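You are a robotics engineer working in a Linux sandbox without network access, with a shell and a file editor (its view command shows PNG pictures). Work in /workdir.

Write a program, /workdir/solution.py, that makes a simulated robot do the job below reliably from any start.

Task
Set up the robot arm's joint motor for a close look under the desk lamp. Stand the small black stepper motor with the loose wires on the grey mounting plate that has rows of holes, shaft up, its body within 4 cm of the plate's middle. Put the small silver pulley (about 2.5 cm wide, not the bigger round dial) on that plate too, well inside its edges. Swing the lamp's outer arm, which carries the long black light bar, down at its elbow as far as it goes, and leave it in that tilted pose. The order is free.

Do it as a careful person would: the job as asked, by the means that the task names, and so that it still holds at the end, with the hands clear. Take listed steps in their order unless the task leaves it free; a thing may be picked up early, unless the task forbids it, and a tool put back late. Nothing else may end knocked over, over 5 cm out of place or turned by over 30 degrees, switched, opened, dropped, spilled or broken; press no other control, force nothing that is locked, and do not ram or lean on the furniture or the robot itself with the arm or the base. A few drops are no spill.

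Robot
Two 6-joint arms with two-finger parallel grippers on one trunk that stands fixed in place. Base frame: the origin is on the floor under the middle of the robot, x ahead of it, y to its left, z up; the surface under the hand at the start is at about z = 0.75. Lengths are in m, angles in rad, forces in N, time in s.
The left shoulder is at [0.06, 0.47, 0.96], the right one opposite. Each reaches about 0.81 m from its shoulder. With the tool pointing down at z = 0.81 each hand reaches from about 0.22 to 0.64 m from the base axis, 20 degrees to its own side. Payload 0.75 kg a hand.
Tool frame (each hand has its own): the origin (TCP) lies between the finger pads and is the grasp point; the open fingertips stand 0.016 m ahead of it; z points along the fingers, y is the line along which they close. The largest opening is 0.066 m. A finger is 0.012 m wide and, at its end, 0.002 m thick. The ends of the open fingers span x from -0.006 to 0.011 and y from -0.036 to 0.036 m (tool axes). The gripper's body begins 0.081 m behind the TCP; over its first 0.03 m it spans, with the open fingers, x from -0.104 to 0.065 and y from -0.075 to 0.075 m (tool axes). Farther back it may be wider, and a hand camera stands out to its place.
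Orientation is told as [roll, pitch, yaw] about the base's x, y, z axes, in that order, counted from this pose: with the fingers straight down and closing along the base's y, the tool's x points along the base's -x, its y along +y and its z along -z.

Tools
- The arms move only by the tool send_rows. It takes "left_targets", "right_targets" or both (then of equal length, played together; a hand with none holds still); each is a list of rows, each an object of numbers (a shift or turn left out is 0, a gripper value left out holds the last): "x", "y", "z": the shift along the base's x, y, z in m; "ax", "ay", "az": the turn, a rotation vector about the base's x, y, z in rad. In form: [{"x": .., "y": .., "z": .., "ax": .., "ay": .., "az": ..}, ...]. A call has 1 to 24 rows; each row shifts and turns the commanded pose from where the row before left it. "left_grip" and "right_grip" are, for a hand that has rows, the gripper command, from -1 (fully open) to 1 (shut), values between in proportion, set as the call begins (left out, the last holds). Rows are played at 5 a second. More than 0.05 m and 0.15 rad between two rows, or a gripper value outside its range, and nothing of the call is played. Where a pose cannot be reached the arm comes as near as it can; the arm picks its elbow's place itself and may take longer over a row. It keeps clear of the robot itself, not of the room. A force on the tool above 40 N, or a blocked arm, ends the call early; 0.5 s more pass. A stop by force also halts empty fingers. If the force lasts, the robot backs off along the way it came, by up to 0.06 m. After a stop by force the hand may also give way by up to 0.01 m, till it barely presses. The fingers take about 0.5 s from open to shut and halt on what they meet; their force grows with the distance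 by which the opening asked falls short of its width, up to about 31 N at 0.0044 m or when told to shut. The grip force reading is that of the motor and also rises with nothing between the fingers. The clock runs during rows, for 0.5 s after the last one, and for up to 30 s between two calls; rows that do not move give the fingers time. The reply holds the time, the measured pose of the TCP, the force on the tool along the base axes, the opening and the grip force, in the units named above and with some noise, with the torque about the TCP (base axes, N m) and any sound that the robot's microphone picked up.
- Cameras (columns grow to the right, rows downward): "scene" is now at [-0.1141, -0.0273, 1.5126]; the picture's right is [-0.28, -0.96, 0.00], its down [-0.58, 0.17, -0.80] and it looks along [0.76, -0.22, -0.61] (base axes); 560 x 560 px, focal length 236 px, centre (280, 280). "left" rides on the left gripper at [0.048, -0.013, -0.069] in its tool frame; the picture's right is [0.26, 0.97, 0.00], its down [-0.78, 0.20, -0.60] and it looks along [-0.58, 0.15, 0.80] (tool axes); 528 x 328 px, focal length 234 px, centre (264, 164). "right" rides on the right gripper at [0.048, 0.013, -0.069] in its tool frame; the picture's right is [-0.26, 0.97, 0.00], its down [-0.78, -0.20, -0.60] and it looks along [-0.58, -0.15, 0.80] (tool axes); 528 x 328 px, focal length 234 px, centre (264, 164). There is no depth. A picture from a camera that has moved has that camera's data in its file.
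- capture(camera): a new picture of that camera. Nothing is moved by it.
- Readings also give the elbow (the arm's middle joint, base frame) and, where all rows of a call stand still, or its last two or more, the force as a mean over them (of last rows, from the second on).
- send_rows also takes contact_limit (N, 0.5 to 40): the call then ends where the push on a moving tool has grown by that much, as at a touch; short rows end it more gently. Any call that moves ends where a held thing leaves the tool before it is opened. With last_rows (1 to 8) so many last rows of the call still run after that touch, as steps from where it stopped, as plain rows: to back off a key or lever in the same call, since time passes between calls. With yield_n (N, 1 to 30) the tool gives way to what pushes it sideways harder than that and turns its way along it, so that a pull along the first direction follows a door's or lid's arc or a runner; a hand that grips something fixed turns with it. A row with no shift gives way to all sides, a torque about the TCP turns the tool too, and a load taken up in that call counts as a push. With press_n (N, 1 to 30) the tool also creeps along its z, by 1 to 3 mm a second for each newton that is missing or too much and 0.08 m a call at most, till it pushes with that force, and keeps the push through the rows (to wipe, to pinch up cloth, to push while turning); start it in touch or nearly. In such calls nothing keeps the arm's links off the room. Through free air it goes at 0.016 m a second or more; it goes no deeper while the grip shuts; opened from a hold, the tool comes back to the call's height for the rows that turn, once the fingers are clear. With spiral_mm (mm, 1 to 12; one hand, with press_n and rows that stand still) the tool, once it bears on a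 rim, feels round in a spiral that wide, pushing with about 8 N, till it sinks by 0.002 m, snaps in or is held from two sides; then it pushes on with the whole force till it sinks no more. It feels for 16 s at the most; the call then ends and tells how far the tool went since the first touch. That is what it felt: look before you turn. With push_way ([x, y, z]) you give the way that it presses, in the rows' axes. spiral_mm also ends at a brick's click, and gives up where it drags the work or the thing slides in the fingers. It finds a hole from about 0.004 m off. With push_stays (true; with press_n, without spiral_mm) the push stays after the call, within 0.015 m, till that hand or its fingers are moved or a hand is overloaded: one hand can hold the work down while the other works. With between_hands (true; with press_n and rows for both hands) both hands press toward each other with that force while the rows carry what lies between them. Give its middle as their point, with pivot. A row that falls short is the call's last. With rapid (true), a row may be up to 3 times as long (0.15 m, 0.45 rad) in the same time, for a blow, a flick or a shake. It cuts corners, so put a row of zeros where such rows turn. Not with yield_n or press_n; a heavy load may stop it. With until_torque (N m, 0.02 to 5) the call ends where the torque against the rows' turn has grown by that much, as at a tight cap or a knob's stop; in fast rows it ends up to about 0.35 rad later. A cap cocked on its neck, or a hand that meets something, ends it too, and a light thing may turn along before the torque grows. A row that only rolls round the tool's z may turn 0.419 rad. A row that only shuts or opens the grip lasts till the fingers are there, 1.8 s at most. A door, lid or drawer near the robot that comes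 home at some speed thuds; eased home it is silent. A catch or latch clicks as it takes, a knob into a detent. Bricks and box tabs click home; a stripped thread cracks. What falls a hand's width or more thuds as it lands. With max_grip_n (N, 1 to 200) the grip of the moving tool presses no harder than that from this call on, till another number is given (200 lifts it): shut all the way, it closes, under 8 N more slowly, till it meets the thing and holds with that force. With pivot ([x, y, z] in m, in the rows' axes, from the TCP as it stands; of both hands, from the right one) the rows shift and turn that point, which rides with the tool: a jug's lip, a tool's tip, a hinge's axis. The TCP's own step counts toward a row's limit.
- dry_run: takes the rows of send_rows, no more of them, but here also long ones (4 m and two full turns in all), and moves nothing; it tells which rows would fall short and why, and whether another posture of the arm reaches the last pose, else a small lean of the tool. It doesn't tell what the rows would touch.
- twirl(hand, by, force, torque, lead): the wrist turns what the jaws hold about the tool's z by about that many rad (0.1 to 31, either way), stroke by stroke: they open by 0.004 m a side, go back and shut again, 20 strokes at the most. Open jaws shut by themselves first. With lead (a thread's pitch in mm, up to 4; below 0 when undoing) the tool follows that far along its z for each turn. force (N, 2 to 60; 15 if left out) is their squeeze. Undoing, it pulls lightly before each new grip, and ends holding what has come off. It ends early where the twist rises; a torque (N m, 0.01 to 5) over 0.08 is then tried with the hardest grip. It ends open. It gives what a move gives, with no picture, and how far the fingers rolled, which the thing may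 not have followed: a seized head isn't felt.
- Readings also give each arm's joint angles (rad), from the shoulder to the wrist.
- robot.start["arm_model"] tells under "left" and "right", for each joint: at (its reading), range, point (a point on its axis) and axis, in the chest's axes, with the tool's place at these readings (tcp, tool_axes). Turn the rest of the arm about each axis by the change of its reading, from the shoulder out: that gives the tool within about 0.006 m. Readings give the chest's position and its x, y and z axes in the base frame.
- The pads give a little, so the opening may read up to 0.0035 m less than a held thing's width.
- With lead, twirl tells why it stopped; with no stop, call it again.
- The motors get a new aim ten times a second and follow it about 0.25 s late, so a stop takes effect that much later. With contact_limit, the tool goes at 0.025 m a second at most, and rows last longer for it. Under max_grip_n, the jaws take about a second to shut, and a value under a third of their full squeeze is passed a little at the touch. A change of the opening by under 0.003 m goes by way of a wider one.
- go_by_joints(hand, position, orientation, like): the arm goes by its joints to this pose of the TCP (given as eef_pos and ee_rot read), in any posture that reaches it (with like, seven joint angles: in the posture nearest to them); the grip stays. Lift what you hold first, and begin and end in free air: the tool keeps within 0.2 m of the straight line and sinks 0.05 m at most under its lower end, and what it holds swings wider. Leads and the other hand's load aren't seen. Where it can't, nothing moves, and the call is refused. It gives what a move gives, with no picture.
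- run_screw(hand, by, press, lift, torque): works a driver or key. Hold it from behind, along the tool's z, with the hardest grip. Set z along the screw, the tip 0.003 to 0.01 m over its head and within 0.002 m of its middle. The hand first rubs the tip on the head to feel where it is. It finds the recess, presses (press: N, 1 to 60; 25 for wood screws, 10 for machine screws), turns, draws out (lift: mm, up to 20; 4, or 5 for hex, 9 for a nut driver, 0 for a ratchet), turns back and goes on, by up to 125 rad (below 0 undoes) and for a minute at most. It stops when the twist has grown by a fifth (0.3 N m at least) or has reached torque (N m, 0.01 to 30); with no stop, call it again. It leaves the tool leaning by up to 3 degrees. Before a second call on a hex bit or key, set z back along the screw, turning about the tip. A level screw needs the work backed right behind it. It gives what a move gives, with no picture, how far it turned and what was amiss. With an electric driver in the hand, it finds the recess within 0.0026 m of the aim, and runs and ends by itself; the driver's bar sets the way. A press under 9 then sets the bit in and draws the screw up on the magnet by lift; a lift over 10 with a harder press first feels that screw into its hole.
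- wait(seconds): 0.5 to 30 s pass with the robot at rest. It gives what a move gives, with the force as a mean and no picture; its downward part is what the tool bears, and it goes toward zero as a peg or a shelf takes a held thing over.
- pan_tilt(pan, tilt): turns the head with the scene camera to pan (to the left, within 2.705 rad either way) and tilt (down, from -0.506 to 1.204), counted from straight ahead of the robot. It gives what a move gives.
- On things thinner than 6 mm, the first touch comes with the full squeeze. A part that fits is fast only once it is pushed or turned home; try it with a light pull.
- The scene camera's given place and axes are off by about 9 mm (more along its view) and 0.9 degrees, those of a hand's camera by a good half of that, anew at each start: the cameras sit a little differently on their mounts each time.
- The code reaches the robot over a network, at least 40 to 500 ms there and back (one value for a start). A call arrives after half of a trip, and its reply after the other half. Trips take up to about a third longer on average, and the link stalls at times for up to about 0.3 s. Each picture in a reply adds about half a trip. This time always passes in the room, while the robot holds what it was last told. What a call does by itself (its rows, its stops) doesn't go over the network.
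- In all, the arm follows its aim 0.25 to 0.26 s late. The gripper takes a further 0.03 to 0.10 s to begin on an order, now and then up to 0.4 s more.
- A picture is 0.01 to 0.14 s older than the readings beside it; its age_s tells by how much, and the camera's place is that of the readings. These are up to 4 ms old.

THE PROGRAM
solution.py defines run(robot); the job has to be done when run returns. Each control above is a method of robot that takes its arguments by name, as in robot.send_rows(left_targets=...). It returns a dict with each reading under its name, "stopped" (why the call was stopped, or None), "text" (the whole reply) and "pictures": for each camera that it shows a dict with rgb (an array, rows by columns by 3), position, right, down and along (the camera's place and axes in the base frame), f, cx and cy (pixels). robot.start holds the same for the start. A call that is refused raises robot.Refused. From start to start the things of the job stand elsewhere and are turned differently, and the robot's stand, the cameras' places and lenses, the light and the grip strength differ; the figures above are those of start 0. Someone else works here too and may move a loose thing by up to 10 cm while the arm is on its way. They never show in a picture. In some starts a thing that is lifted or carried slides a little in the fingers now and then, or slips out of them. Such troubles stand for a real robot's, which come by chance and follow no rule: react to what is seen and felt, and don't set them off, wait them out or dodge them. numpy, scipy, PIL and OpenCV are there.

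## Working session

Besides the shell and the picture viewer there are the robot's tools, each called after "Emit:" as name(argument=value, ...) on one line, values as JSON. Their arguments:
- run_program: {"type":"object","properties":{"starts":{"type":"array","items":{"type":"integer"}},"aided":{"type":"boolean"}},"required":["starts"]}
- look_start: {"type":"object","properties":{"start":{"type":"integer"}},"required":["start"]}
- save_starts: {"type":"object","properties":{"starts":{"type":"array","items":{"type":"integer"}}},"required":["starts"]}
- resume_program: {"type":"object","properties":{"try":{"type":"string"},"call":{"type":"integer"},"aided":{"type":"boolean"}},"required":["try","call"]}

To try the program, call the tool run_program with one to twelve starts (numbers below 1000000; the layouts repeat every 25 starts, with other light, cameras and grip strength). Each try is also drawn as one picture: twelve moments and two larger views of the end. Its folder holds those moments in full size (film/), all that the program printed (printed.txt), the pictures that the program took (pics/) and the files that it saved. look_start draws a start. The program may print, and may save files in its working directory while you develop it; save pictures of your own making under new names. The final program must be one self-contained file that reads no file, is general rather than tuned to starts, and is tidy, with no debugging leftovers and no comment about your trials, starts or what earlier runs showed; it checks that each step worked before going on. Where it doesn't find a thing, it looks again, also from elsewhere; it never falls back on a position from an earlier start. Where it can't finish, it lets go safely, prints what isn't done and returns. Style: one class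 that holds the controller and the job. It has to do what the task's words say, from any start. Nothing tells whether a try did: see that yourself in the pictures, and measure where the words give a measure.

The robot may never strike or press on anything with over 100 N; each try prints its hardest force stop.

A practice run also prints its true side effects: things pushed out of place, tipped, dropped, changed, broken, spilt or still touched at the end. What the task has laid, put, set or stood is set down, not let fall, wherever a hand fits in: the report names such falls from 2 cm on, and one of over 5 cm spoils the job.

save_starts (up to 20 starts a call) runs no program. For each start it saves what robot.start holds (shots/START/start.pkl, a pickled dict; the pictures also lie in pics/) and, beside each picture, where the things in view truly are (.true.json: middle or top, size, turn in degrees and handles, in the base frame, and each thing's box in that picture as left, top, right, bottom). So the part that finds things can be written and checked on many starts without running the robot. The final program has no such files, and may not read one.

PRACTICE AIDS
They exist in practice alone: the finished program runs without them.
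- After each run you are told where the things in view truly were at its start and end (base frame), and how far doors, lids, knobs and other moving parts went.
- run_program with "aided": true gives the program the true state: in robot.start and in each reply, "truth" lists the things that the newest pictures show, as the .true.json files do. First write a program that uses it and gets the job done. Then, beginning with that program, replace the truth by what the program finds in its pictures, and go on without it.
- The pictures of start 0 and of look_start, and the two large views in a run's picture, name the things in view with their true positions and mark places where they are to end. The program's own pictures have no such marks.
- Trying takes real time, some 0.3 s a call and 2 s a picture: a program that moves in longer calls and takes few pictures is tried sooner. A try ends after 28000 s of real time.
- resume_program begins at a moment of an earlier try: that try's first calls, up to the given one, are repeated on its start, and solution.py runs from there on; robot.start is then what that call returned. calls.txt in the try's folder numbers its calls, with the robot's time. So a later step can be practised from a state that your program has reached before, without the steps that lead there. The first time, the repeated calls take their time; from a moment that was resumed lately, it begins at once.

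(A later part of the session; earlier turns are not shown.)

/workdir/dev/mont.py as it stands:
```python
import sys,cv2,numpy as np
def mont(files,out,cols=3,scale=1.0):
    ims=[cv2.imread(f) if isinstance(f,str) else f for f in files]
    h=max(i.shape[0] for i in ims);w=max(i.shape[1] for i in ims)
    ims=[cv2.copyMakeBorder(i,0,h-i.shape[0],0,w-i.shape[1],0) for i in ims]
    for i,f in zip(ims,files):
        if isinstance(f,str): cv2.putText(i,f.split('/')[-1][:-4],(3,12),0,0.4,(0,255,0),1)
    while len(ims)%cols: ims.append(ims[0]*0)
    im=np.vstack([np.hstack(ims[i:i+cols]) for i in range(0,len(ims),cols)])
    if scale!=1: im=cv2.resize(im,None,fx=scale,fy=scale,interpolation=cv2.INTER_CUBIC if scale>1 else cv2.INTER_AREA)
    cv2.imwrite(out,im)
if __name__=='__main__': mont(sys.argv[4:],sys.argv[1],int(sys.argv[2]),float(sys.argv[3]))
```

Emit:
run_program(starts=[0,6,9], aided=true)

```text
start 0: the program ran to its end; ended at 360 s after 252 calls; force stops 3, the hardest at 40 N; side effects: none; picture: runs/010_start0/film.png
truly, at the start (base frame, m): stepper motor middle [0.389, 0.034, 0.766], turned 1.0 degrees; mounting plate top [0.626, -0.097, 0.766], turned -90.0 degrees; large pulley middle [0.39, -0.067, 0.757], turned 114.0 degrees; lamp head middle [0.559, -0.298, 1.253], turned to -25.0 degrees (shut -25.0, open 25.0); bolt middle [0.3, -0.62, 0.759], turned -10.0 degrees; nut middle [0.375, -0.615, 0.754], turned -90.0 degrees; bolt middle [0.29, -0.655, 0.759], turned 7.0 degrees; steel parts dish middle [0.36, 0.66, 0.771], turned -90.0 degrees; nut middle [0.385, -0.645, 0.754], turned -70.0 degrees
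truly, at the end (base frame, m): stepper motor middle [0.66, -0.055, 0.782], turned 39.0 degrees; mounting plate top [0.626, -0.097, 0.766], turned -90.0 degrees; large pulley middle [0.612, -0.175, 0.773], turned 92.0 degrees; lamp head middle [0.633, -0.298, 1.104], turned to 25.0 degrees (shut -25.0, open 25.0); bolt middle [0.3, -0.62, 0.759], turned -10.0 degrees; bolt middle [0.29, -0.655, 0.759], turned 7.0 degrees; nut middle [0.375, -0.615, 0.754], turned -90.0 degrees; steel parts dish middle [0.36, 0.66, 0.771], turned -90.0 degrees; washer middle [0.42, -0.62, 0.751], turned -90.0 degrees; run switch middle [0.367, -0.711, 0.794], turned to -22.0 degrees (shut -22.0, open 22.0); washer middle [0.44, -0.65, 0.751], turned -90.0 degrees; motor test jig middle [0.385, -0.76, 0.78], turned -90.0 degrees; test disc middle [0.385, -0.8, 0.822], turned to -0.0 degrees (shut 0.0, open 360.0); supply lead middle [0.57, -0.631, 0.753]; supply lead middle [0.612, -0.616, 0.753]
truly, parts that move: lamp head turns from -25 (shut) to 25 (open) degrees: -25 at the start, -25 to 25 on the way, 25 at the end; kitchen scale tare button slides from 0 (shut) to 2 (open) mm: -0 at the start, -0 to -0 on the way, -0 at the end; test disc turns from 0 (shut) to 360 (open) degrees: -0 at the start, -0 to -0 on the way, -0 at the end; space key slides from 0 (shut) to 4 (open) mm: -0 at the start, -0 to -0 on the way, -0 at the end; right alt key slides from 0 (shut) to 4 (open) mm: -0 at the start, -0 to -0 on the way, -0 at the end; alt key slides from 0 (shut) to 4 (open) mm: -0 at the start, -0 to -0 on the way, -0 at the end; letter m key slides from 0 (shut) to 4 (open) mm: -0 at the start, -0 to -0 on the way, -0 at the end; comma key slides from 0 (shut) to 4 (open) mm: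 -0 at the start, -0 to -0 on the way, -0 at the end
Not done: lamp

start 6: the program ran to its end; ended at 105 s after 131 calls; force stops 0; side effects: none; picture: runs/010_start6/film.png
truly, at the start (base frame, m): stepper motor middle [0.244, 0.054, 0.766], turned -98.0 degrees; mounting plate top [0.576, -0.097, 0.766], turned -90.0 degrees; large pulley middle [0.246, -0.109, 0.757], turned -52.0 degrees; lamp head middle [0.509, -0.298, 1.253], turned to -25.0 degrees (shut -25.0, open 25.0); nut middle [0.325, -0.615, 0.754], turned -90.0 degrees; bolt middle [0.25, -0.62, 0.759], turned -10.0 degrees; washer middle [0.37, -0.62, 0.751], turned -90.0 degrees; steel parts dish middle [0.31, 0.66, 0.771], turned -90.0 degrees; upper door latch middle [0.679, -0.465, 0.934], turned to 0.0 degrees (shut 0.0, open 90.0); nut middle [0.335, -0.645, 0.754], turned -70.0 degrees; bolt middle [0.24, -0.655, 0.759], turned 7.0 degrees
truly, at the end (base frame, m): stepper motor middle [0.244, 0.054, 0.766], turned -98.0 degrees; mounting plate top [0.576, -0.097, 0.766], turned -90.0 degrees; large pulley middle [0.546, -0.166, 0.773], turned -158.0 degrees; lamp head middle [0.509, -0.298, 1.253], turned to -25.0 degrees (shut -25.0, open 25.0); motor shaft middle [0.239, 0.109, 0.793], turned to 0.0 degrees (shut 0.0, open 360.0); bolt middle [0.25, -0.62, 0.759], turned -10.0 degrees; nut middle [0.325, -0.615, 0.754], turned -90.0 degrees; bolt middle [0.24, -0.655, 0.759], turned 7.0 degrees; nut middle [0.335, -0.645, 0.754], turned -70.0 degrees; washer middle [0.37, -0.62, 0.751], turned -90.0 degrees; run switch middle [0.317, -0.711, 0.794], turned to -22.0 degrees (shut -22.0, open 22.0); washer middle [0.39, -0.65, 0.751], turned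 -90.0 degrees; motor test jig middle [0.335, -0.76, 0.78], turned -90.0 degrees; test disc middle [0.335, -0.8, 0.822], turned to -0.0 degrees (shut 0.0, open 360.0); supply lead middle [0.52, -0.631, 0.753]; supply lead middle [0.562, -0.616, 0.753]
truly, parts that move: lamp head turns from -25 (shut) to 25 (open) degrees: -25 at the start, -25 to -25 on the way, -25 at the end; upper door latch turns from 0 (shut) to 90 (open) degrees: 0 at the start, 0 to 0 on the way, 0 at the end; kitchen scale tare button slides from 0 (shut) to 2 (open) mm: -0 at the start, -0 to -0 on the way, -0 at the end; test disc turns from 0 (shut) to 360 (open) degrees: -0 at the start, -0 to -0 on the way, -0 at the end; motor shaft turns from 0 (shut) to 360 (open) degrees: 0 at the start, 0 to 0 on the way, 0 at the end; space key slides from 0 (shut) to 4 (open) mm: -0 at the start, -0 to -0 on the way, -0 at the end; ctrl key slides from 0 (shut) to 4 (open) mm: -0 at the start, -0 to -0 on the way, -0 at the end; shift key slides from 0 (shut) to 4 (open) mm: -0 at the start, -0 to -0 on the way, -0 at the end
Stopped: no hand reaches the motor
Not done: motor, lamp

start 9: the program ran to its end; ended at 212 s after 133 calls; force stops 0; side effects: none; picture: runs/010_start9/film.png
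truly, at the start (base frame, m): stepper motor middle [0.372, -0.025, 0.766], turned 14.0 degrees; mounting plate top [0.626, -0.147, 0.766], turned -90.0 degrees; large pulley middle [0.487, -0.308, 0.757], turned -168.0 degrees; lamp head middle [0.559, -0.348, 1.253], turned to -25.0 degrees (shut -25.0, open 25.0); steel parts dish middle [0.36, 0.61, 0.771], turned -90.0 degrees; bolt middle [0.3, -0.67, 0.759], turned -10.0 degrees
truly, at the end (base frame, m): stepper motor middle [0.667, -0.107, 0.782], turned 27.0 degrees; mounting plate top [0.626, -0.147, 0.766], turned -90.0 degrees; large pulley middle [0.591, -0.229, 0.773], turned -32.0 degrees; lamp head middle [0.637, -0.348, 1.109], turned to 25.0 degrees (shut -25.0, open 25.0); steel parts dish middle [0.36, 0.61, 0.771], turned -90.0 degrees; bolt middle [0.3, -0.67, 0.759], turned -10.0 degrees; bolt middle [0.29, -0.705, 0.759], turned 7.0 degrees; washer middle [0.42, -0.67, 0.751], turned -90.0 degrees; kitchen scale tare button middle [0.284, 0.755, 0.769], slid to -0.0 (shut 0.0, open 0.002); washer middle [0.44, -0.7, 0.751], turned -90.0 degrees; motor test jig middle [0.385, -0.81, 0.78], turned -90.0 degrees; kitchen scale middle [0.37, 0.81, 0.759], turned -90.0 degrees; test disc middle [0.385, -0.85, 0.822], turned to -0.0 degrees (shut 0.0, open 360.0); supply lead middle [0.57, -0.681, 0.753]; supply lead middle [0.612, -0.666, 0.753]
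truly, parts that move: lamp head turns from -25 (shut) to 25 (open) degrees: -25 at the start, -25 to 25 on the way, 25 at the end; kitchen scale tare button slides from 0 (shut) to 2 (open) mm: -0 at the start, -0 to -0 on the way, -0 at the end; test disc turns from 0 (shut) to 360 (open) degrees: -0 at the start, -0 to -0 on the way, -0 at the end; page down key slides from 0 (shut) to 4 (open) mm: -0 at the start, -0 to -0 on the way, -0 at the end; right arrow key slides from 0 (shut) to 4 (open) mm: -0 at the start, -0 to -0 on the way, -0 at the end; down arrow key slides from 0 (shut) to 4 (open) mm: -0 at the start, -0 to -0 on the way, -0 at the end; left arrow key slides from 0 (shut) to 4 (open) mm: -0 at the start, -0 to -0 on the way, -0 at the end; right ctrl key slides from 0 (shut) to 4 (open) mm: -0 at the start, -0 to -0 on the way, -0 at the end
Done.
```

```bash
cd /workdir && cut -c1-230 runs/010_start0/dbg.txt
```

```text
   3.7 move l [270, 500, 980] h0.00 t0.00 e[-3, -1, 7] F[-0.4, -0.9, 5.6] o0.0661 
   5.9 move r [270, -500, 980] h0.00 t0.00 e[0, -2, 4] F[-0.4, 2.1, 5.8] o0.0658 
   5.9   spots pulley [[399, -71, 750], [433, -624, 750], [390, -624, 750]] plate [639, -100, 766, 10]
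   5.9   spots motor [[343, 19, 750], [397, -71, 750], [256, 621, 750]] plate [639, -100, 766, 10]
   5.9 find_fixtures bar [541, -282, 1262, 12, 0, 0] mounts [[-3, -4, 5, 3, -4, -7], [-7, -5, 4, 4, 6, -8]] [[0.538, -0.229, 1.251]]
  11.6 move r [378, -96, 900] h0.87 t0.00 e[1, 1, -3] F[-10.3, -13.6, -2.0] o0.0658 
  11.6   find pulley near [399, -71, 750] -> [395, -73, 748, 18, 1, -8] sup 0.82 true ([390, -67, 750], 0)
  11.6 plan pulley right [395, -73, 748] h0.87 t0.30 -> [617, -175, 766] h0.49 t0.30
  14.0 grip ('right', 0.052) 0.052
  15.3 move r [368, -104, 840] h0.87 t0.30 e[0, 0, -2] F[10.3, 11.0, -5.1] o0.052 
  15.3   find pulley near [395, -73, 748] -> [395, -68, 744, 2, 2, -3] sup 0.83 true ([390, -67, 750], 0)
  17.7 move r [384, -81, 796] h0.87 t0.30 e[-1, 2, 1] F[-8.1, -9.7, 4.2] o0.052 
  17.7   find pulley near [395, -68, 744] -> [395, -67, 744, 8, 8, -7] sup 0.83 true ([390, -67, 750], 0)
  19.8 move r [392, -70, 774] h0.87 t0.30 e[1, 2, 0] F[-10.0, -10.1, 3.7] o0.052 
  19.8   find pulley near [395, -67, 744] -> [394, -66, 745, 47, 5, 12] sup 0.76 true ([390, -67, 750], 0)
  21.2 move r [395, -64, 766] h0.87 t0.30 e[0, -3, 1] F[-11.0, -13.2, 7.0] o0.052 
  21.2   find pulley near [394, -66, 745] -> [394, -66, 746, 29, -2, 14] sup 0.8 true ([390, -67, 750], 0)
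  21.2 approach miss [-2, 1, 1]
  23.3 grip ('right', 0.0) 0.0239
  24.7 move r [393, -64, 801] h0.87 t0.30 e[0, -3, -4] F[0.3, 0.3, -9.0] o0.0239 
  24.7   find pulley near [394, -69, 776] -> [395, -67, 775, -24, -64, -21] sup 0.87 true ([389, -68, 781], 3)
  27.3 move r [466, -102, 802] h0.74 t0.30 e[3, -1, 4] F[-12.4, -11.6, 3.8] o0.0239 
  27.3   find pulley near [471, -103, 784] -> [472, -102, 783, -7, -33, -37] sup 0.82 true ([466, -104, 789], 3)
  29.8 move r [540, -139, 802] h0.61 t0.30 e[0, 0, -1] F[-16.2, -11.6, 2.3] o0.0239 
  29.8   find pulley near [543, -139, 778] -> [545, -138, 777, 20, 9, -39] sup 0.74 true ([536, -140, 784], 2)
  32.4 move r [613, -175, 803] h0.49 t0.30 e[0, -2, 0] F[-22.4, -11.5, 1.5] o0.0239 
  32.4   find pulley near [618, -177, 779] -> [617, -177, 779, -10, 27, -21] sup 0.67 true ([609, -179, 786], 2)
  32.4 carry foot [3, -1, 24]
  34.1 move r [613, -176, 794] h0.49 t0.30 e[3, 0, 0] F[-8.0, -3.7, 4.5] o0.0239 
  43.1 feel True [616, -176, 794] [2.1, 2.2, 2.1, 2.5, 1.8, -0.1] Fz 9.8 -> [616, -174, 783]
  44.7 grip ('right', 0.052) 0.0514
  46.7 move r [578, -195, 853] h0.48 t0.31 e[-1, 0, -5] F[18.7, 11.4, -4.6] o0.0514 
  48.2 move r [571, -200, 910] h0.49 t0.15 e[3, -4, 5] F[-21.6, -10.7, -2.6] o0.0514 
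  48.2   find pulley near [616, -176, 766] -> [616, -180, 760, 6, 5, 6] sup 0.67 true ([612, -175, 766], 0)
  52.5 move r [270, -500, 980] h0.00 t0.00 e[-3, 6, 7] F[11.3, -0.1, 1.7] o0.0514 
  52.5   spots pulley [[625, -180, 766], [433, -624, 750], [390, -624, 750]] plate [639, -100, 766, 10]
  52.5 confirm pulley True plate [630, -100, 766, 10] true [0.626, -0.097, 0.766]
  52.5 bring pulley True
  56.9 move r [327, -9, 900] h1.05 t0.00 e[-1, -2, -5] F[-9.2, -18.7, -2.1] o0.0514 
  56.9   find motor near [343, 19, 750] -> [345, 16, 741, -63, -14, -26] sup 0.68 true ([336, 20, 750], 1.0, 0)
  64.2 move r [270, -500, 980] h0.00 t0.00 e[2, 2, 7] F[2.7, 0.6, -8.7] o0.0514 
  64.2 plan motor left [345, 16, 741] h-0.06 t0.00 -> [410, 40, 750] h0.97 t0.00
  65.8 grip ('left', 0.066) 0.0661
  70.0 move l [328, 17, 844] h-0.06 t0.00 e[3, 2, -3] F[-9.8, 17.3, 0.2] o0.0661 
  70.0   find motor near [345, 16, 741] -> [337, 16, 745, -37, -24, -4] sup 0.66 true ([336, 20, 750], 1.0, 0)
  72.4 move l [331, 16, 803] h-0.04 t0.00 e[0, -2, -1] F[1.4, -1.2, 4.9] o0.0661 
  72.4   find motor near [337, 16, 745] -> [338, 16, 745, 1529, -29, -26] sup 0.71 true ([336, 20, 750], 1.0, 0)
  74.8 move l [339, 16, 778] h-0.04 t0.00 e[2, 1, 1] F[-9.2, 14.6, 4.2] o0.0661 
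  74.8   find motor near [338, 16, 745] -> [337, 17, 746, -35, -26, -8] sup 0.7 true ([336, 20, 750], 1.0, 0)
  76.6 move l [340, 17, 769] h-0.03 t0.00 e[1, 0, 0] F[-11.3, 15.0, 5.0] o0.0661 
  76.6   find motor near [337, 17, 746] -> [337, 18, 746, -32, -23, -9] sup 0.68 true ([336, 20, 750], 1.0, 0)
  76.6 approach miss [1, 0, 0]
  79.0 grip ('left', 0.0) 0.0343
  80.4 move l [343, 16, 803] h-0.03 t0.00 e[-2, 3, -6] F[0.8, -0.4, -10.5] o0.0343 
  80.4   find motor near [335, 22, 774] -> [336, 20, 774, -20, -9, 6] sup 0.68 true ([335, 22, 777], 2.0, 1)
  82.2 move l [342, 17, 803] h-0.03 t0.00 e[-1, -2, -1] F[13.0, -20.8, -7.1] o0.0343 
  82.2   find motor near [336, 16, 779] -> [336, 16, 778, -23, -23, -13] sup 0.67 true ([335, 17, 783], 2.0, 1)
  87.2 move l [413, 44, 804] h0.97 t0.00 e[2, 2, 4] F[-14.8, 16.8, 0.8] o0.0343 
  87.2   find motor near [412, 42, 785] -> [411, 42, 780, 972, 11, -29] sup 0.67 true ([412, 43, 783], 59.0, 3)
  87.2 carry foot [6, 1, 29]
  89.7 move l [414, 44, 784] h0.97 t0.00 e[-1, -1, -1] F[2.4, -2.4, 4.6] o0.0343 
  96.4 feel True [414, 43, 783] [4.1, 3.4, 0.9, 0.4] Fz 9.0 -> [414, 42, 774]
  97.9 grip ('left', 0.066) 0.0658
  99.9 move l [402, 27, 852] h0.97 t-0.00 e[0, -4, 0] F[0.9, -0.5, -7.7] o0.0658 
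 103.7 move l [393, 68, 900] h-0.88 t0.00 e[4, 0, 2] F[14.5, -18.6, -2.4] o0.0658 
 103.7   find motor near [414, 43, 750] -> [411, 30, 745, 969, -38, -16] sup 0.74 true ([412, 39, 750], 59.0, 0)
 111.0 move l [270, 500, 980] h0.00 t0.00 e[1, 0, 8] F[12.0, 1.2, 1.3] o0.0658 
 111.0 plan motor right [411, 30, 745] h0.97 t0.45 -> [627, -100, 766] h0.63 t0.45
 112.8 grip ('right', 0.066) 0.0657
 117.2 move r [381, -13, 833] h0.97 t0.45 e[-2, 0, -12] F[-8.7, -11.3, 4.2] o0.0657 
 117.2   find motor near [411, 30, 745] -> [419, 40, 741, 972, -8, 21] sup 0.75 true ([412, 39, 750], 59.0, 0)
 119.8 move r [407, 22, 792] h0.97 t0.45 e[2, -2, -2] F[-11.8, -15.2, 2.1] o0.0657 
 119.8   find motor near [419, 40, 741] -> [416, 41, 743, 961, 2, 27] sup 0.75 true ([412, 39, 750], 59.0, 0)
 121.8 move r [413, 36, 775] h0.96 t0.45 e[-1, 0, -2] F[-9.7, -15.7, 4.8] o0.0657 
 121.8   find motor near [416, 41, 743] -> [416, 40, 744, 956, 2, 24] sup 0.77 true ([412, 39, 750], 59.0, 0)
 123.6 move r [416, 40, 768] h0.96 t0.45 e[1, 1, 3] F[-11.2, -16.4, 3.7] o0.0657 
 123.6   find motor near [416, 40, 744] -> [415, 40, 744, 961, 4, 27] sup 0.79 true ([412, 39, 750], 59.0, 0)
 123.6 approach miss [2, 1, 1]
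 126.0 grip ('right', 0.0) 0.0343
 127.3 move r [417, 42, 804] h0.95 t0.45 e[-2, -1, -9] F[-0.7, 0.1, -10.6] o0.0343 
 127.3   find motor near [413, 40, 770] -> [415, 38, 770, 938, -11, 37] sup 0.81 true ([412, 37, 774], 58.0, 1)
 129.1 move r [415, 43, 804] h0.95 t0.45 e[1, -1, 0] F[0.6, 0.9, -10.8] o0.0343 
 129.1   find motor near [416, 39, 778] -> [416, 40, 778, 947, -9, 40] sup 0.8 true ([412, 38, 782], 58.0, 1)
 131.8 move r [486, -4, 804] h0.85 t0.45 e[0, 3, 6] F[-16.6, -16.4, 1.0] o0.0343 
 131.8   find motor near [485, -3, 784] -> [486, -3, 784, 812, 9, 28] sup 0.76 true ([482, -5, 790], 52.0, 0)
 134.7 move r [556, -51, 805] h0.74 t0.45 e[0, -1, 0] F[-19.7, -16.0, 0.7] o0.0343 
 134.7   find motor near [556, -54, 778] -> [556, -54, 778, 695, -14, 33] sup 0.76 true ([552, -56, 783], 46.0, 1)
 137.5 move r [627, -98, 805] h0.63 t0.45 e[0, -1, 0] F[-27.1, -16.9, 1.3] o0.0343 
 137.5   find motor near [627, -101, 778] -> [626, -101, 778, 619, 3, 32] sup 0.76 true ([622, -103, 783], 39.0, 1)
 137.5 carry foot [13, -1, 23]
 139.5 move r [628, -98, 796] h0.63 t0.45 e[2, 1, 2] F[6.9, 4.2, 2.6] o0.0343 
 147.3 feel True [630, -97, 798] [2.9, 4.5, 3.1, 0.9, 0.1] Fz 7.3 -> [632, -95, 786]
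 148.9 grip ('right', 0.066) 0.066
 150.9 move r [589, -126, 850] h0.63 t0.47 e[-1, -2, -5] F[20.7, 13.8, -3.3] o0.066 
 152.3 move r [571, -135, 901] h0.58 t0.30 e[0, 1, 4] F[1.5, 0.0, -7.9] o0.066 
 152.3   find motor near [630, -97, 766] -> [634, -102, 756, 591, 5, -31] sup 0.61 true ([627, -99, 766], 39.0, 0)
 159.0 move r [270, -500, 980] h0.00 t0.00 e[0, -4, 9] F[9.9, -0.1, 0.8] o0.066 
 159.0   spots motor [[634, -100, 766], [616, -179, 766], [250, 621, 750]] plate [630, -100, 766, 10]
 159.0 confirm motor True plate [630, -102, 766, 10] true [0.626, -0.097, 0.766]
 159.0 bring motor True
 160.8 grip ('right', 0.066) 0.066
 166.5 move r [552, -207, 1325] h0.01 t1.25 e[4, 3, -3] F[-16.6, -12.0, -16.1] o0.066 
 171.7 move r [593, -206, 1160] h0.01 t1.47 e[-2, 1, 3] F[-2.9, -1.5, 6.1] o0.066 
 214.9 STOPPED stopped in row 2 (right hand): the force on the tool passed its limit at 40 N (the readings are from after the stop); the commanded pose is now the measured one
 216.1 feel False [591, -206, 1163] [3.1, 3.5, 2.4, 2.8, 2.7, 2.9, 2.3, 3.9, 2.4, 2.8, 2.2, 3.4, 3.5, 2.7, 2.2, 2.8, 4.4, 3.5, 3.3, 0.6, 1.8, 1.3, 1.8, 1.3, 1.3, 1.5, 1.3, 1.6, 0.9, 1.4, 1.5, 0.8, 2.7, 1.4, 2.0, 1.1, 0.8] Fz 15.5 
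 219.1 move r [562, -198, 1154] h0.03 t1.53 e[-4, -1, 15] F[13.8, 10.6, 0.6] o0.0662 
 220.9 move r [522, -198, 1114] h0.03 t1.00 e[3, -2, 1] F[-10.7, -10.4, -4.7] o0.0662 
 220.9   bar seen at 58 0.32
 225.1 move r [270, -500, 1060] h0.00 t0.30 e[-4, 2, 8] F[10.4, 0.8, 5.1] o0.0662 
 226.7 move r [270, -500, 980] h0.00 t0.00 e[6, -2, -2] F[-0.1, -1.2, 6.0] o0.0662 
 226.7 swing_lamp False 25.0
 226.7   spots pulley [[424, -624, 750], [619, -183, 766], [378, -624, 750]] plate [630, -102, 766, 10]
 226.7 confirm pulley True plate [627, -100, 766, 10] true [0.626, -0.097, 0.766]
 226.7   spots motor [[631, -103, 766], [616, -179, 766], [247, 621, 750]] plate [627, -100, 766, 10]
 226.7 confirm motor True plate [630, -99, 766, 10] true [0.626, -0.097, 0.766]
 229.0 grip ('right', 0.066) 0.0662
 234.6 move r [552, -207, 1325] h0.01 t1.25 e[-1, -1, -5] F[-14.4, -10.7, -14.6] o0.0662 
 239.8 move r [593, -206, 1160] h0.01 t1.47 e[1, 1, 1] F[0.3, 1.8, 4.8] o0.0662 
 281.8 STOPPED stopped in row 2 (right hand): the force on the tool passed its limit at 40 N (the readings are from after the stop); the commanded pose is now the measured one
 283.0 feel False [594, -205, 1161] [2.9, 3.7, 4.1, 3.0, 3.5, 3.8, 3.8, 3.1, 2.3, 3.1, 3.5, 3.5, 3.5, 3.6, 2.6, 2.5, 0.8, 1.4, 1.1, 1.3, 0.6, 1.9, 1.3, 1.8, 1.2, 1.2, 1.6, 1.2, 1.9, 0.8, 2.0, 1.4, 2.3, 1.4, 0.8, 1.4] Fz 13.3 -> [6
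 286.0 move r [563, -196, 1155] h0.03 t1.53 e[-1, -2, 14] F[14.8, 10.7, 1.3] o0.066 
 287.8 move r [523, -196, 1115] h0.03 t1.00 e[-1, -1, 2] F[-10.6, -9.5, -5.8] o0.066 
 287.8   bar seen at 58 0.32
 291.9 move r [270, -500, 1060] h0.00 t0.30 e[-3, 4, 5] F[9.8, -0.5, 4.3] o0.066 
 293.6 move r [270, -500, 980] h0.00 t0.00 e[1, -3, -5] F[-1.9, -1.2, 6.5] o0.066 
 293.6 swing_lamp False 25.0
 293.6   spots pulley [[427, -624, 750], [619, -180, 766], [381, -624, 750]] plate [630, -99, 766, 10]
 293.6 confirm pulley True plate [627, -99, 766, 10] true [0.626, -0.097, 0.766]
 293.6   spots motor [[631, -100, 766], [616, -179, 766], [247, 621, 750]] plate [627, -99, 766, 10]
 293.6 confirm motor True plate [631, -102, 766, 10] true [0.626, -0.097, 0.766]
 295.9 grip ('right', 0.066) 0.066
 301.5 move r [552, -207, 1325] h0.01 t1.25 e[0, 1, -2] F[-14.5, -11.0, -14.3] o0.066 
 306.7 move r [593, -206, 1160] h0.01 t1.47 e[5, -1, 0] F[0.1, 2.1, 5.9] o0.066 
 347.6 STOPPED stopped in row 2 (right hand): the force on the tool passed its limit at 40 N (the readings are from after the stop); the commanded pose is now the measured one
 348.7 feel False [599, -208, 1160] [2.6, 5.1, 3.0, 1.5, 3.6, 4.4, 2.8, 4.0, 3.4, 3.2, 3.4, 2.6, 3.7, 2.9, 2.4, 1.9, 0.6, 1.3, 1.9, 1.4, 1.4, 1.3, 2.0, 1.4, 1.2, 1.0, 1.6, 1.5, 2.4, 1.9, 1.1, 1.0, 0.8, 1.1, 0.7] Fz 14.2 -> [664, -
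 351.7 move r [564, -198, 1155] h0.03 t1.52 e[-4, -2, 15] F[15.0, 9.7, 2.0] o0.0659 
 353.5 move r [524, -198, 1115] h0.03 t1.00 e[1, 0, 0] F[-11.8, -10.5, -5.3] o0.0659 
 353.5   bar seen at 58 0.33
 357.6 move r [270, -500, 1060] h0.00 t0.30 e[-5, 2, 9] F[9.4, -0.4, 3.9] o0.0659 
 359.2 move r [270, -500, 980] h0.00 t0.00 e[5, -1, -5] F[0.1, -1.8, 5.2] o0.0659 
 359.2 swing_lamp False 25.0
 359.2   spots pulley [[424, -624, 750], [619, -183, 766], [381, -624, 750]] plate [631, -102, 766, 10]
 359.2 confirm pulley True plate [628, -99, 766, 10] true [0.626, -0.097, 0.766]
 359.2   spots motor [[631, -100, 766], [616, -179, 766], [247, 621, 750]] plate [628, -99, 766, 10]
 359.2 confirm motor True plate [631, -102, 766, 10] true [0.626, -0.097, 0.766]
```

View /workdir/runs/010_start0/film.png

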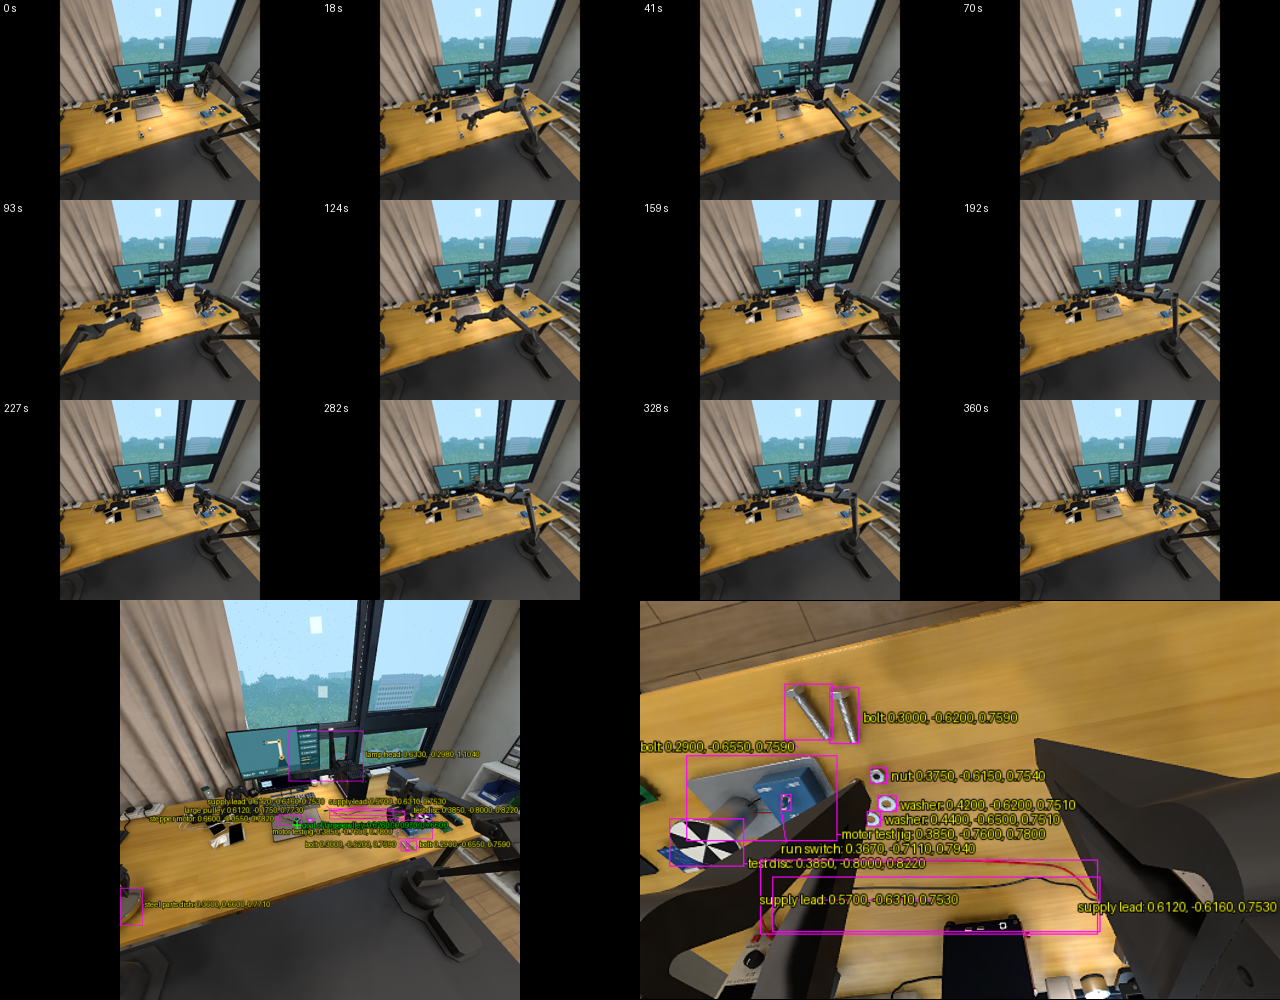

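```bash
cd /workdir && grep -n -E "feel|bar|swing|STOP" runs/010_start0/dbg.txt | cut -c1-400 | head -20; echo; tail -22 runs/010_start9/dbg.txt | cut -c1-330; echo; grep -v "find pul\|move r" runs/010_start6/dbg.txt | cut -c1-250
```

```text
5:   5.9 find_fixtures bar [541, -282, 1262, 12, 0, 0] mounts [[-3, -4, 5, 3, -4, -7], [-7, -5, 4, 4, 6, -8]] [[0.538, -0.229, 1.251]]
30:  43.1 feel True [616, -176, 794] [2.1, 2.2, 2.1, 2.5, 1.8, -0.1] Fz 9.8 -> [616, -174, 783]
62:  96.4 feel True [414, 43, 783] [4.1, 3.4, 0.9, 0.4] Fz 9.0 -> [414, 42, 774]
92: 147.3 feel True [630, -97, 798] [2.9, 4.5, 3.1, 0.9, 0.1] Fz 7.3 -> [632, -95, 786]
104: 214.9 STOPPED stopped in row 2 (right hand): the force on the tool passed its limit at 40 N (the readings are from after the stop); the commanded pose is now the measured one
105: 216.1 feel False [591, -206, 1163] [3.1, 3.5, 2.4, 2.8, 2.7, 2.9, 2.3, 3.9, 2.4, 2.8, 2.2, 3.4, 3.5, 2.7, 2.2, 2.8, 4.4, 3.5, 3.3, 0.6, 1.8, 1.3, 1.8, 1.3, 1.3, 1.5, 1.3, 1.6, 0.9, 1.4, 1.5, 0.8, 2.7, 1.4, 2.0, 1.1, 0.8] Fz 15.5 -> [662, -198, 1124]
108: 220.9   bar seen at 58 0.32
111: 226.7 swing_lamp False 25.0
119: 281.8 STOPPED stopped in row 2 (right hand): the force on the tool passed its limit at 40 N (the readings are from after the stop); the commanded pose is now the measured one
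120: 283.0 feel False [594, -205, 1161] [2.9, 3.7, 4.1, 3.0, 3.5, 3.8, 3.8, 3.1, 2.3, 3.1, 3.5, 3.5, 3.5, 3.6, 2.6, 2.5, 0.8, 1.4, 1.1, 1.3, 0.6, 1.9, 1.3, 1.8, 1.2, 1.2, 1.6, 1.2, 1.9, 0.8, 2.0, 1.4, 2.3, 1.4, 0.8, 1.4] Fz 13.3 -> [663, -196, 1125]
123: 287.8   bar seen at 58 0.32
126: 293.6 swing_lamp False 25.0
134: 347.6 STOPPED stopped in row 2 (right hand): the force on the tool passed its limit at 40 N (the readings are from after the stop); the commanded pose is now the measured one
135: 348.7 feel False [599, -208, 1160] [2.6, 5.1, 3.0, 1.5, 3.6, 4.4, 2.8, 4.0, 3.4, 3.2, 3.4, 2.6, 3.7, 2.9, 2.4, 1.9, 0.6, 1.3, 1.9, 1.4, 1.4, 1.3, 2.0, 1.4, 1.2, 1.0, 1.6, 1.5, 2.4, 1.9, 1.1, 1.0, 0.8, 1.1, 0.7] Fz 14.2 -> [664, -198, 1125]
138: 353.5   bar seen at 58 0.33
141: 359.2 swing_lamp False 25.0

 141.5 grip ('right', 0.066) 0.0656
 143.7 move r [587, -172, 851] h0.58 t0.46 e[-1, 2, -1] F[20.3, 11.8, -3.9] o0.0656 
 145.8 move r [581, -169, 910] h0.52 t0.15 e[2, -1, 4] F[-23.5, -12.8, -3.6] o0.0656 
 145.8   find motor near [625, -143, 766] -> [626, -139, 759, 599, 5, -27] sup 0.74 true ([626, -143, 766], 27.0, 0)
 153.8 move r [270, -500, 980] h0.00 t0.00 e[0, 4, 10] F[11.0, 0.4, 2.1] o0.0656 
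 153.8   spots motor [[625, -137, 766], [587, -226, 766], [743, 34, 750]] plate [628, -145, 766, -8]
 153.8 confirm motor True plate [629, -146, 766, -8] true [0.626, -0.147, 0.766]
 153.8 bring motor True
 156.2 grip ('right', 0.066) 0.0656
 161.7 move r [546, -272, 1313] h-0.01 t1.25 e[0, -4, -6] F[-12.0, -7.6, -11.1] o0.0656 
 167.1 move r [588, -273, 1147] h-0.01 t1.47 e[-2, -1, 4] F[-0.9, 1.1, 7.1] o0.0655 
 199.0 feel True [586, -274, 1152] [3.4, 3.8, 1.6, 2.5, 4.6, 2.5, 2.7, 3.7, 3.6, 2.3, 2.3, 2.7, 2.5, 2.3, 3.4, 3.3, 1.4, 0.3, -0.1, 0.1, -0.4] Fz 9.2 -> [624, -274, 1122]
 202.1 move r [524, -274, 1152] h-0.02 t1.49 e[1, 0, -3] F[13.2, 7.8, -0.4] o0.0655 
 204.1 move r [484, -274, 1112] h-0.02 t1.00 e[-2, 0, 4] F[2.1, 0.2, -7.6] o0.0655 
 204.1   bar seen at 51 0.16
 208.1 move r [270, -500, 1060] h0.00 t0.30 e[-1, 3, -2] F[10.1, -0.9, 4.8] o0.0655 
 209.9 move r [270, -500, 980] h0.00 t0.00 e[2, -3, -2] F[-0.4, -1.1, 6.9] o0.0655 
 209.9 swing_lamp True 25.0
 209.9   spots pulley [[590, -224, 766], [774, 457, 750], [786, 496, 750]] plate [629, -146, 766, -8]
 209.9 confirm pulley True plate [628, -147, 766, -8] true [0.626, -0.147, 0.766]
 209.9   spots motor [[622, -140, 766], [587, -229, 766], [743, 31, 750]] plate [628, -147, 766, -8]
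 209.9 confirm motor True plate [632, -145, 766, -8] true [0.626, -0.147, 0.766]

   3.8 move l [270, 500, 980] h0.00 t0.00 e[-1, 0, 5] F[0.7, -1.6, 7.3] o0.0663 
   5.8   spots pulley [[248, -89, 750], [369, -588, 750], [726, 527, 750]] plate [578, -75, 766, -2]
   5.8   spots motor [[250, 127, 750], [698, 103, 750], [668, -459, 750]] plate [578, -75, 766, -2]
   5.8 find_fixtures bar [499, -275, 1243, -7, 0, 0] mounts [[10, -2, -4, -4, -6, -1], [3, -1, 0, 1, 11, 2]] [[0.488, -0.229, 1.251]]
  11.2   dry right hand would fall short: row 3, 4, 5, 6 (row 3: the arm would meet the robot's body; short by 0.033 m and 0.0 rad; another posture of the arm reaches the la
  11.2   dry right hand would fall short: row 3, 4, 5 (row 3: the arm would meet the robot's body; short by 0.017 m and 0.0 rad; another posture of the arm reaches the last 
  11.2   dry right hand would fall short: row 3, 4, 5 (row 3: the arm would meet the robot's body; short by 0.006 m and 0.0 rad; another posture of the arm reaches the last 
  11.2   dry right hand would fall short: row 3, 4, 5 (row 3: the arm would meet the robot's body; short by 0.045 m and 0.0 rad; another posture of the arm reaches the last 
  11.2   dry right hand would fall short: row 3, 4, 5 (row 3: the arm would meet the robot's body; short by 0.023 m and 0.0 rad; another posture of the arm reaches the last 
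  11.2   dry right hand would fall short: row 2, 3, 4, 5, 6 (row 2: the arm would meet the robot's body; short by 0.01 m and 0.07 rad; another posture of the arm reaches the
  11.2   dry right hand would fall short: row 4, 5 (row 4: the arm would meet the robot's body; short by 0.047 m and 0.0 rad; another posture of the arm reaches the last pos
  11.2   dry right hand would fall short: row 3, 4, 5 (row 3: the arm would meet the robot's body; short by 0.004 m and 0.0 rad; another posture of the arm reaches the last 
  11.2   dry right hand would fall short: row 4, 5 (row 4: the arm would meet the robot's body; short by 0.043 m and 0.0 rad; another posture of the arm reaches the last pos
  11.2   dry right hand would fall short: row 3, 4, 5 (row 3: the arm would meet the robot's body; short by 0.012 m and 0.0 rad; another posture of the arm reaches the last 
  11.2   dry right hand would fall short: row 4, 5 (row 4: the arm would meet the robot's body; short by 0.039 m and 0.0 rad; another posture of the arm reaches the last pos
  11.2   dry right hand would fall short: row 3, 4, 5 (row 3: the arm would meet the robot's body; short by 0.026 m and 0.0 rad; another posture of the arm reaches the last 
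  11.2   dry right hand would fall short: row 4 (row 4: the arm would meet the robot's body; short by 0.036 m and 0.0 rad; another posture of the arm reaches the last pose)
  11.2   dry right hand would fall short: row 2, 3, 4, 5 (row 2: the arm would meet the robot's body; short by 0.009 m and 0.105 rad; another posture of the arm reaches the 
  11.2   dry right hand would fall short: row 4 (row 4: the arm would meet the robot's body; short by 0.008 m and 0.0 rad; another posture of the arm reaches the last pose)
  11.2   dry right hand would fall short: row 4 (row 4: the arm would meet the robot's body; short by 0.013 m and 0.0 rad; another posture of the arm reaches the last pose)
  11.2   dry right hand would fall short: row 4, 5 (row 4: the arm would meet the robot's body; short by 0.02 m and 0.0 rad; another posture of the arm reaches the last pose
  11.2   dry right hand would fall short: row 4 (row 4: the arm would meet the robot's body; short by 0.006 m and 0.0 rad; another posture of the arm reaches the last pose)
  11.2   dry right hand would fall short: row 4, 5 (row 4: the arm would meet the robot's body; short by 0.027 m and 0.0 rad; another posture of the arm reaches the last pos
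  11.2   dry right hand would fall short: row 4 (row 4: the arm would meet the robot's body; short by 0.041 m and 0.0 rad; another posture of the arm reaches the last pose)
  11.2   dry right hand would fall short: row 4 (row 4: the arm would meet the robot's body; short by 0.015 m and 0.0 rad; another posture of the arm reaches the last pose)
  11.2   dry right hand would fall short: row 3, 4, 5 (row 3: the arm would meet the robot's body; short by 0.04 m and 0.0 rad; another posture of the arm reaches the last p
  11.2   dry right hand would fall short: row 4 (row 4: the arm would meet the robot's body; short by 0.008 m and 0.0 rad; another posture of the arm reaches the last pose)
  11.2 plan pulley right [239, -111, 749] h2.31 t0.30 -> [555, -150, 766] h0.57 t0.30
  16.4 grip ('right', 0.052) 0.052
  23.8 approach miss [2, 3, -1]
  25.6 grip ('right', 0.0) 0.0236
  35.9 carry foot [5, -2, 21]
  45.1 feel True [554, -149, 796] [3.0, 4.1, 2.8, 1.4, 0.8, 0.5] Fz 10.5 -> [555, -148, 784]
  47.7 grip ('right', 0.052) 0.0513
  54.7   spots pulley [[548, -121, 766], [369, -588, 750], [387, -624, 750]] plate [578, -75, 766, -2]
  54.7 confirm pulley True plate [574, -97, 766, -2] true [0.576, -0.097, 0.766]
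  54.7 plan pulley right [545, -142, 762] h0.59 t0.30 -> [552, -172, 766] h0.54 t0.30
  56.2 grip ('right', 0.052) 0.052
  64.6 approach miss [0, 2, -1]
  66.3 grip ('right', 0.0) 0.0239
  69.9 carry foot [6, -1, 24]
  80.1 feel True [550, -170, 803] [3.8, 3.2, 4.1, 2.6, 4.2, -0.1, 0.0] Fz 10.2 -> [551, -169, 785]
  82.8 grip ('right', 0.052) 0.0518
  89.6   spots pulley [[542, -168, 766], [366, -609, 750], [723, 509, 750]] plate [574, -97, 766, -2]
  89.6 confirm pulley True plate [573, -92, 766, -2] true [0.576, -0.097, 0.766]
  89.6 bring pulley True
  92.8 move l [234, 156, 900] h-1.06 t0.00 e[3, -2, 3] F[-6.0, 11.5, -1.2] o0.0663 
  92.8   find motor near [250, 127, 750] -> [229, 102, 748, -103, -40, 18] sup 0.64 true ([238, 109, 750], -98.0, 0)
  92.8   dry left hand would fall short: row 3, 4, 5, 6 (row 3: the arm would meet the robot's body; short by 0.006 m and 0.0 rad; another posture of the arm reaches the las
  92.8   dry left hand would fall short: row 3, 4, 5, 6 (row 3: the arm would meet the robot's body; short by 0.007 m and 0.0 rad; another posture of the arm reaches the las
  92.8   dry left hand would fall short: row 4, 5, 6 (row 4: the arm would meet the robot's body; short by 0.048 m and 0.0 rad; another posture of the arm reaches the last p
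  92.8   dry left hand would fall short: row 3, 4, 5, 6 (row 3: the arm would meet the robot's body; short by 0.014 m and 0.0 rad; another posture of the arm reaches the las
  92.8   dry left hand would fall short: row 3, 4, 5, 6 (row 3: the arm would meet the robot's body; short by 0.004 m and 0.0 rad; another posture of the arm reaches the las
  92.8   dry left hand would fall short: row 3, 4, 5, 6, 7 (row 3: the arm would meet the robot's body; short by 0.023 m and 0.0 rad; another posture of the arm reaches the 
  92.8   dry left hand would fall short: row 3, 4, 5, 6, 7 (row 3: the arm would meet the robot's body; short by 0.035 m and 0.0 rad; another posture of the arm reaches the 
  92.8   dry left hand would fall short: row 3, 4, 5, 6 (row 3: the arm would meet the robot's body; short by 0.006 m and 0.0 rad; another posture of the arm reaches the las
  92.8   dry left hand would fall short: row 3, 4, 5, 6 (row 3: the arm would meet the robot's body; short by 0.007 m and 0.0 rad; another posture of the arm reaches the las
  92.8   dry left hand would fall short: row 4, 5, 6 (row 4: the arm would meet the robot's body; short by 0.048 m and 0.0 rad; another posture of the arm reaches the last p
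  92.8   dry left hand would fall short: row 3, 4, 5, 6 (row 3: the arm would meet the robot's body; short by 0.014 m and 0.0 rad; another posture of the arm reaches the las
  92.8   dry left hand would fall short: row 3, 4, 5, 6 (row 3: the arm would meet the robot's body; short by 0.004 m and 0.0 rad; another posture of the arm reaches the las
  92.8   dry left hand would fall short: row 3, 4, 5, 6 (row 3: the arm would meet the robot's body; short by 0.023 m and 0.0 rad; another posture of the arm reaches the las
  92.8   dry left hand would fall short: row 3, 4, 5, 6 (row 3: the arm would meet the robot's body; short by 0.008 m and 0.0 rad; another posture of the arm reaches the las
  92.8   dry left hand would fall short: row 3, 4, 5, 6, 7 (row 3: the arm would meet the robot's body; short by 0.035 m and 0.0 rad; another posture of the arm reaches the 
  92.8   dry left hand would fall short: row 3, 4, 5, 6 (row 3: the arm would meet the robot's body; short by 0.006 m and 0.0 rad; another posture of the arm reaches the las
  92.8   dry left hand would fall short: row 3, 4, 5, 6 (row 3: the arm would meet the robot's body; short by 0.007 m and 0.0 rad; another posture of the arm reaches the las
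  92.8   dry left hand would fall short: row 4, 5, 6 (row 4: the arm would meet the robot's body; short by 0.048 m and 0.0 rad; another posture of the arm reaches the last p
  92.8   dry left hand would fall short: row 3, 4, 5, 6 (row 3: the arm would meet the robot's body; short by 0.014 m and 0.0 rad; another posture of the arm reaches the las
  92.8   dry left hand would fall short: row 3, 4, 5, 6 (row 3: the arm would meet the robot's body; short by 0.004 m and 0.0 rad; another posture of the arm reaches the las
  92.8   dry left hand would fall short: row 3, 4, 5, 6, 7 (row 3: the arm would meet the robot's body; short by 0.023 m and 0.0 rad; another posture of the arm reaches the 
  92.8   dry left hand would fall short: row 3, 4, 5, 6, 7 (row 3: the arm would meet the robot's body; short by 0.035 m and 0.0 rad; another posture of the arm reaches the 
  92.8   dry left hand would fall short: row 3, 4, 5, 6 (row 3: the arm would meet the robot's body; short by 0.006 m and 0.0 rad; another posture of the arm reaches the las
  92.8   dry left hand would fall short: row 3, 4, 5, 6 (row 3: the arm would meet the robot's body; short by 0.007 m and 0.0 rad; another posture of the arm reaches the las
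  92.8   dry left hand would fall short: row 4, 5, 6 (row 4: the arm would meet the robot's body; short by 0.048 m and 0.0 rad; another posture of the arm reaches the last p
  92.8   dry left hand would fall short: row 3, 4, 5, 6 (row 3: the arm would meet the robot's body; short by 0.014 m and 0.0 rad; another posture of the arm reaches the las
  92.8   dry left hand would fall short: row 3, 4, 5, 6 (row 3: the arm would meet the robot's body; short by 0.004 m and 0.0 rad; another posture of the arm reaches the las
  92.8   dry left hand would fall short: row 3, 4, 5, 6 (row 3: the arm would meet the robot's body; short by 0.023 m and 0.0 rad; another posture of the arm reaches the las
  92.8   dry left hand would fall short: row 3, 4, 5, 6 (row 3: the arm would meet the robot's body; short by 0.008 m and 0.0 rad; another posture of the arm reaches the las
  92.8   dry left hand would fall short: row 3, 4, 5, 6, 7 (row 3: the arm would meet the robot's body; short by 0.035 m and 0.0 rad; another posture of the arm reaches the 
```

```bash
cd /workdir && ls runs/009_start6 runs/008_start6; cat runs/009_start6/printed.txt | cut -c1-260 | head -60; cat dev/util.py
```

```text
runs/008_start6:
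calls.txt
film
film.png
log.pkl
pics
printed.txt
solution.py

runs/009_start6:
calls.txt
dbg.txt
film
film.png
pics
printed.txt
solution.py
import cv2,numpy as np,pickle,json,sys
from mont import mont
np.set_printoptions(suppress=True,linewidth=200)
def start(s): return pickle.load(open(f'/workdir/shots/{s}/start.pkl','rb'))
def true(s): return {t['name']:t for t in json.load(open(f'/workdir/shots/{s}/pics/000_scene.true.json'))['things']}
def crop(im,x,y,w=150,h=130,k=5,g=0.7,tick=20):
    if isinstance(im,str): im=cv2.imread(im)
    im=im[y:y+h,x:x+w]
    im=(255*(im/255.)**g).astype(np.uint8)
    im=cv2.resize(im,None,fx=k,fy=k,interpolation=cv2.INTER_CUBIC)
    if tick:
        for a in range((x//tick+1)*tick,x+w,tick): cv2.putText(im,str(a),(int((a-x+.5)*k)-2,12),0,.4,(0,0,255),1); cv2.line(im,(int((a-x+.5)*k),14),(int((a-x+.5)*k),24),(0,0,255))
        for a in range((y//tick+1)*tick,y+h,tick): cv2.putText(im,str(a),(12,int((a-y+.5)*k)+4),0,.4,(0,0,255),1); cv2.line(im,(0,int((a-y+.5)*k)),(10,int((a-y+.5)*k)),(0,0,255))
    return im
```

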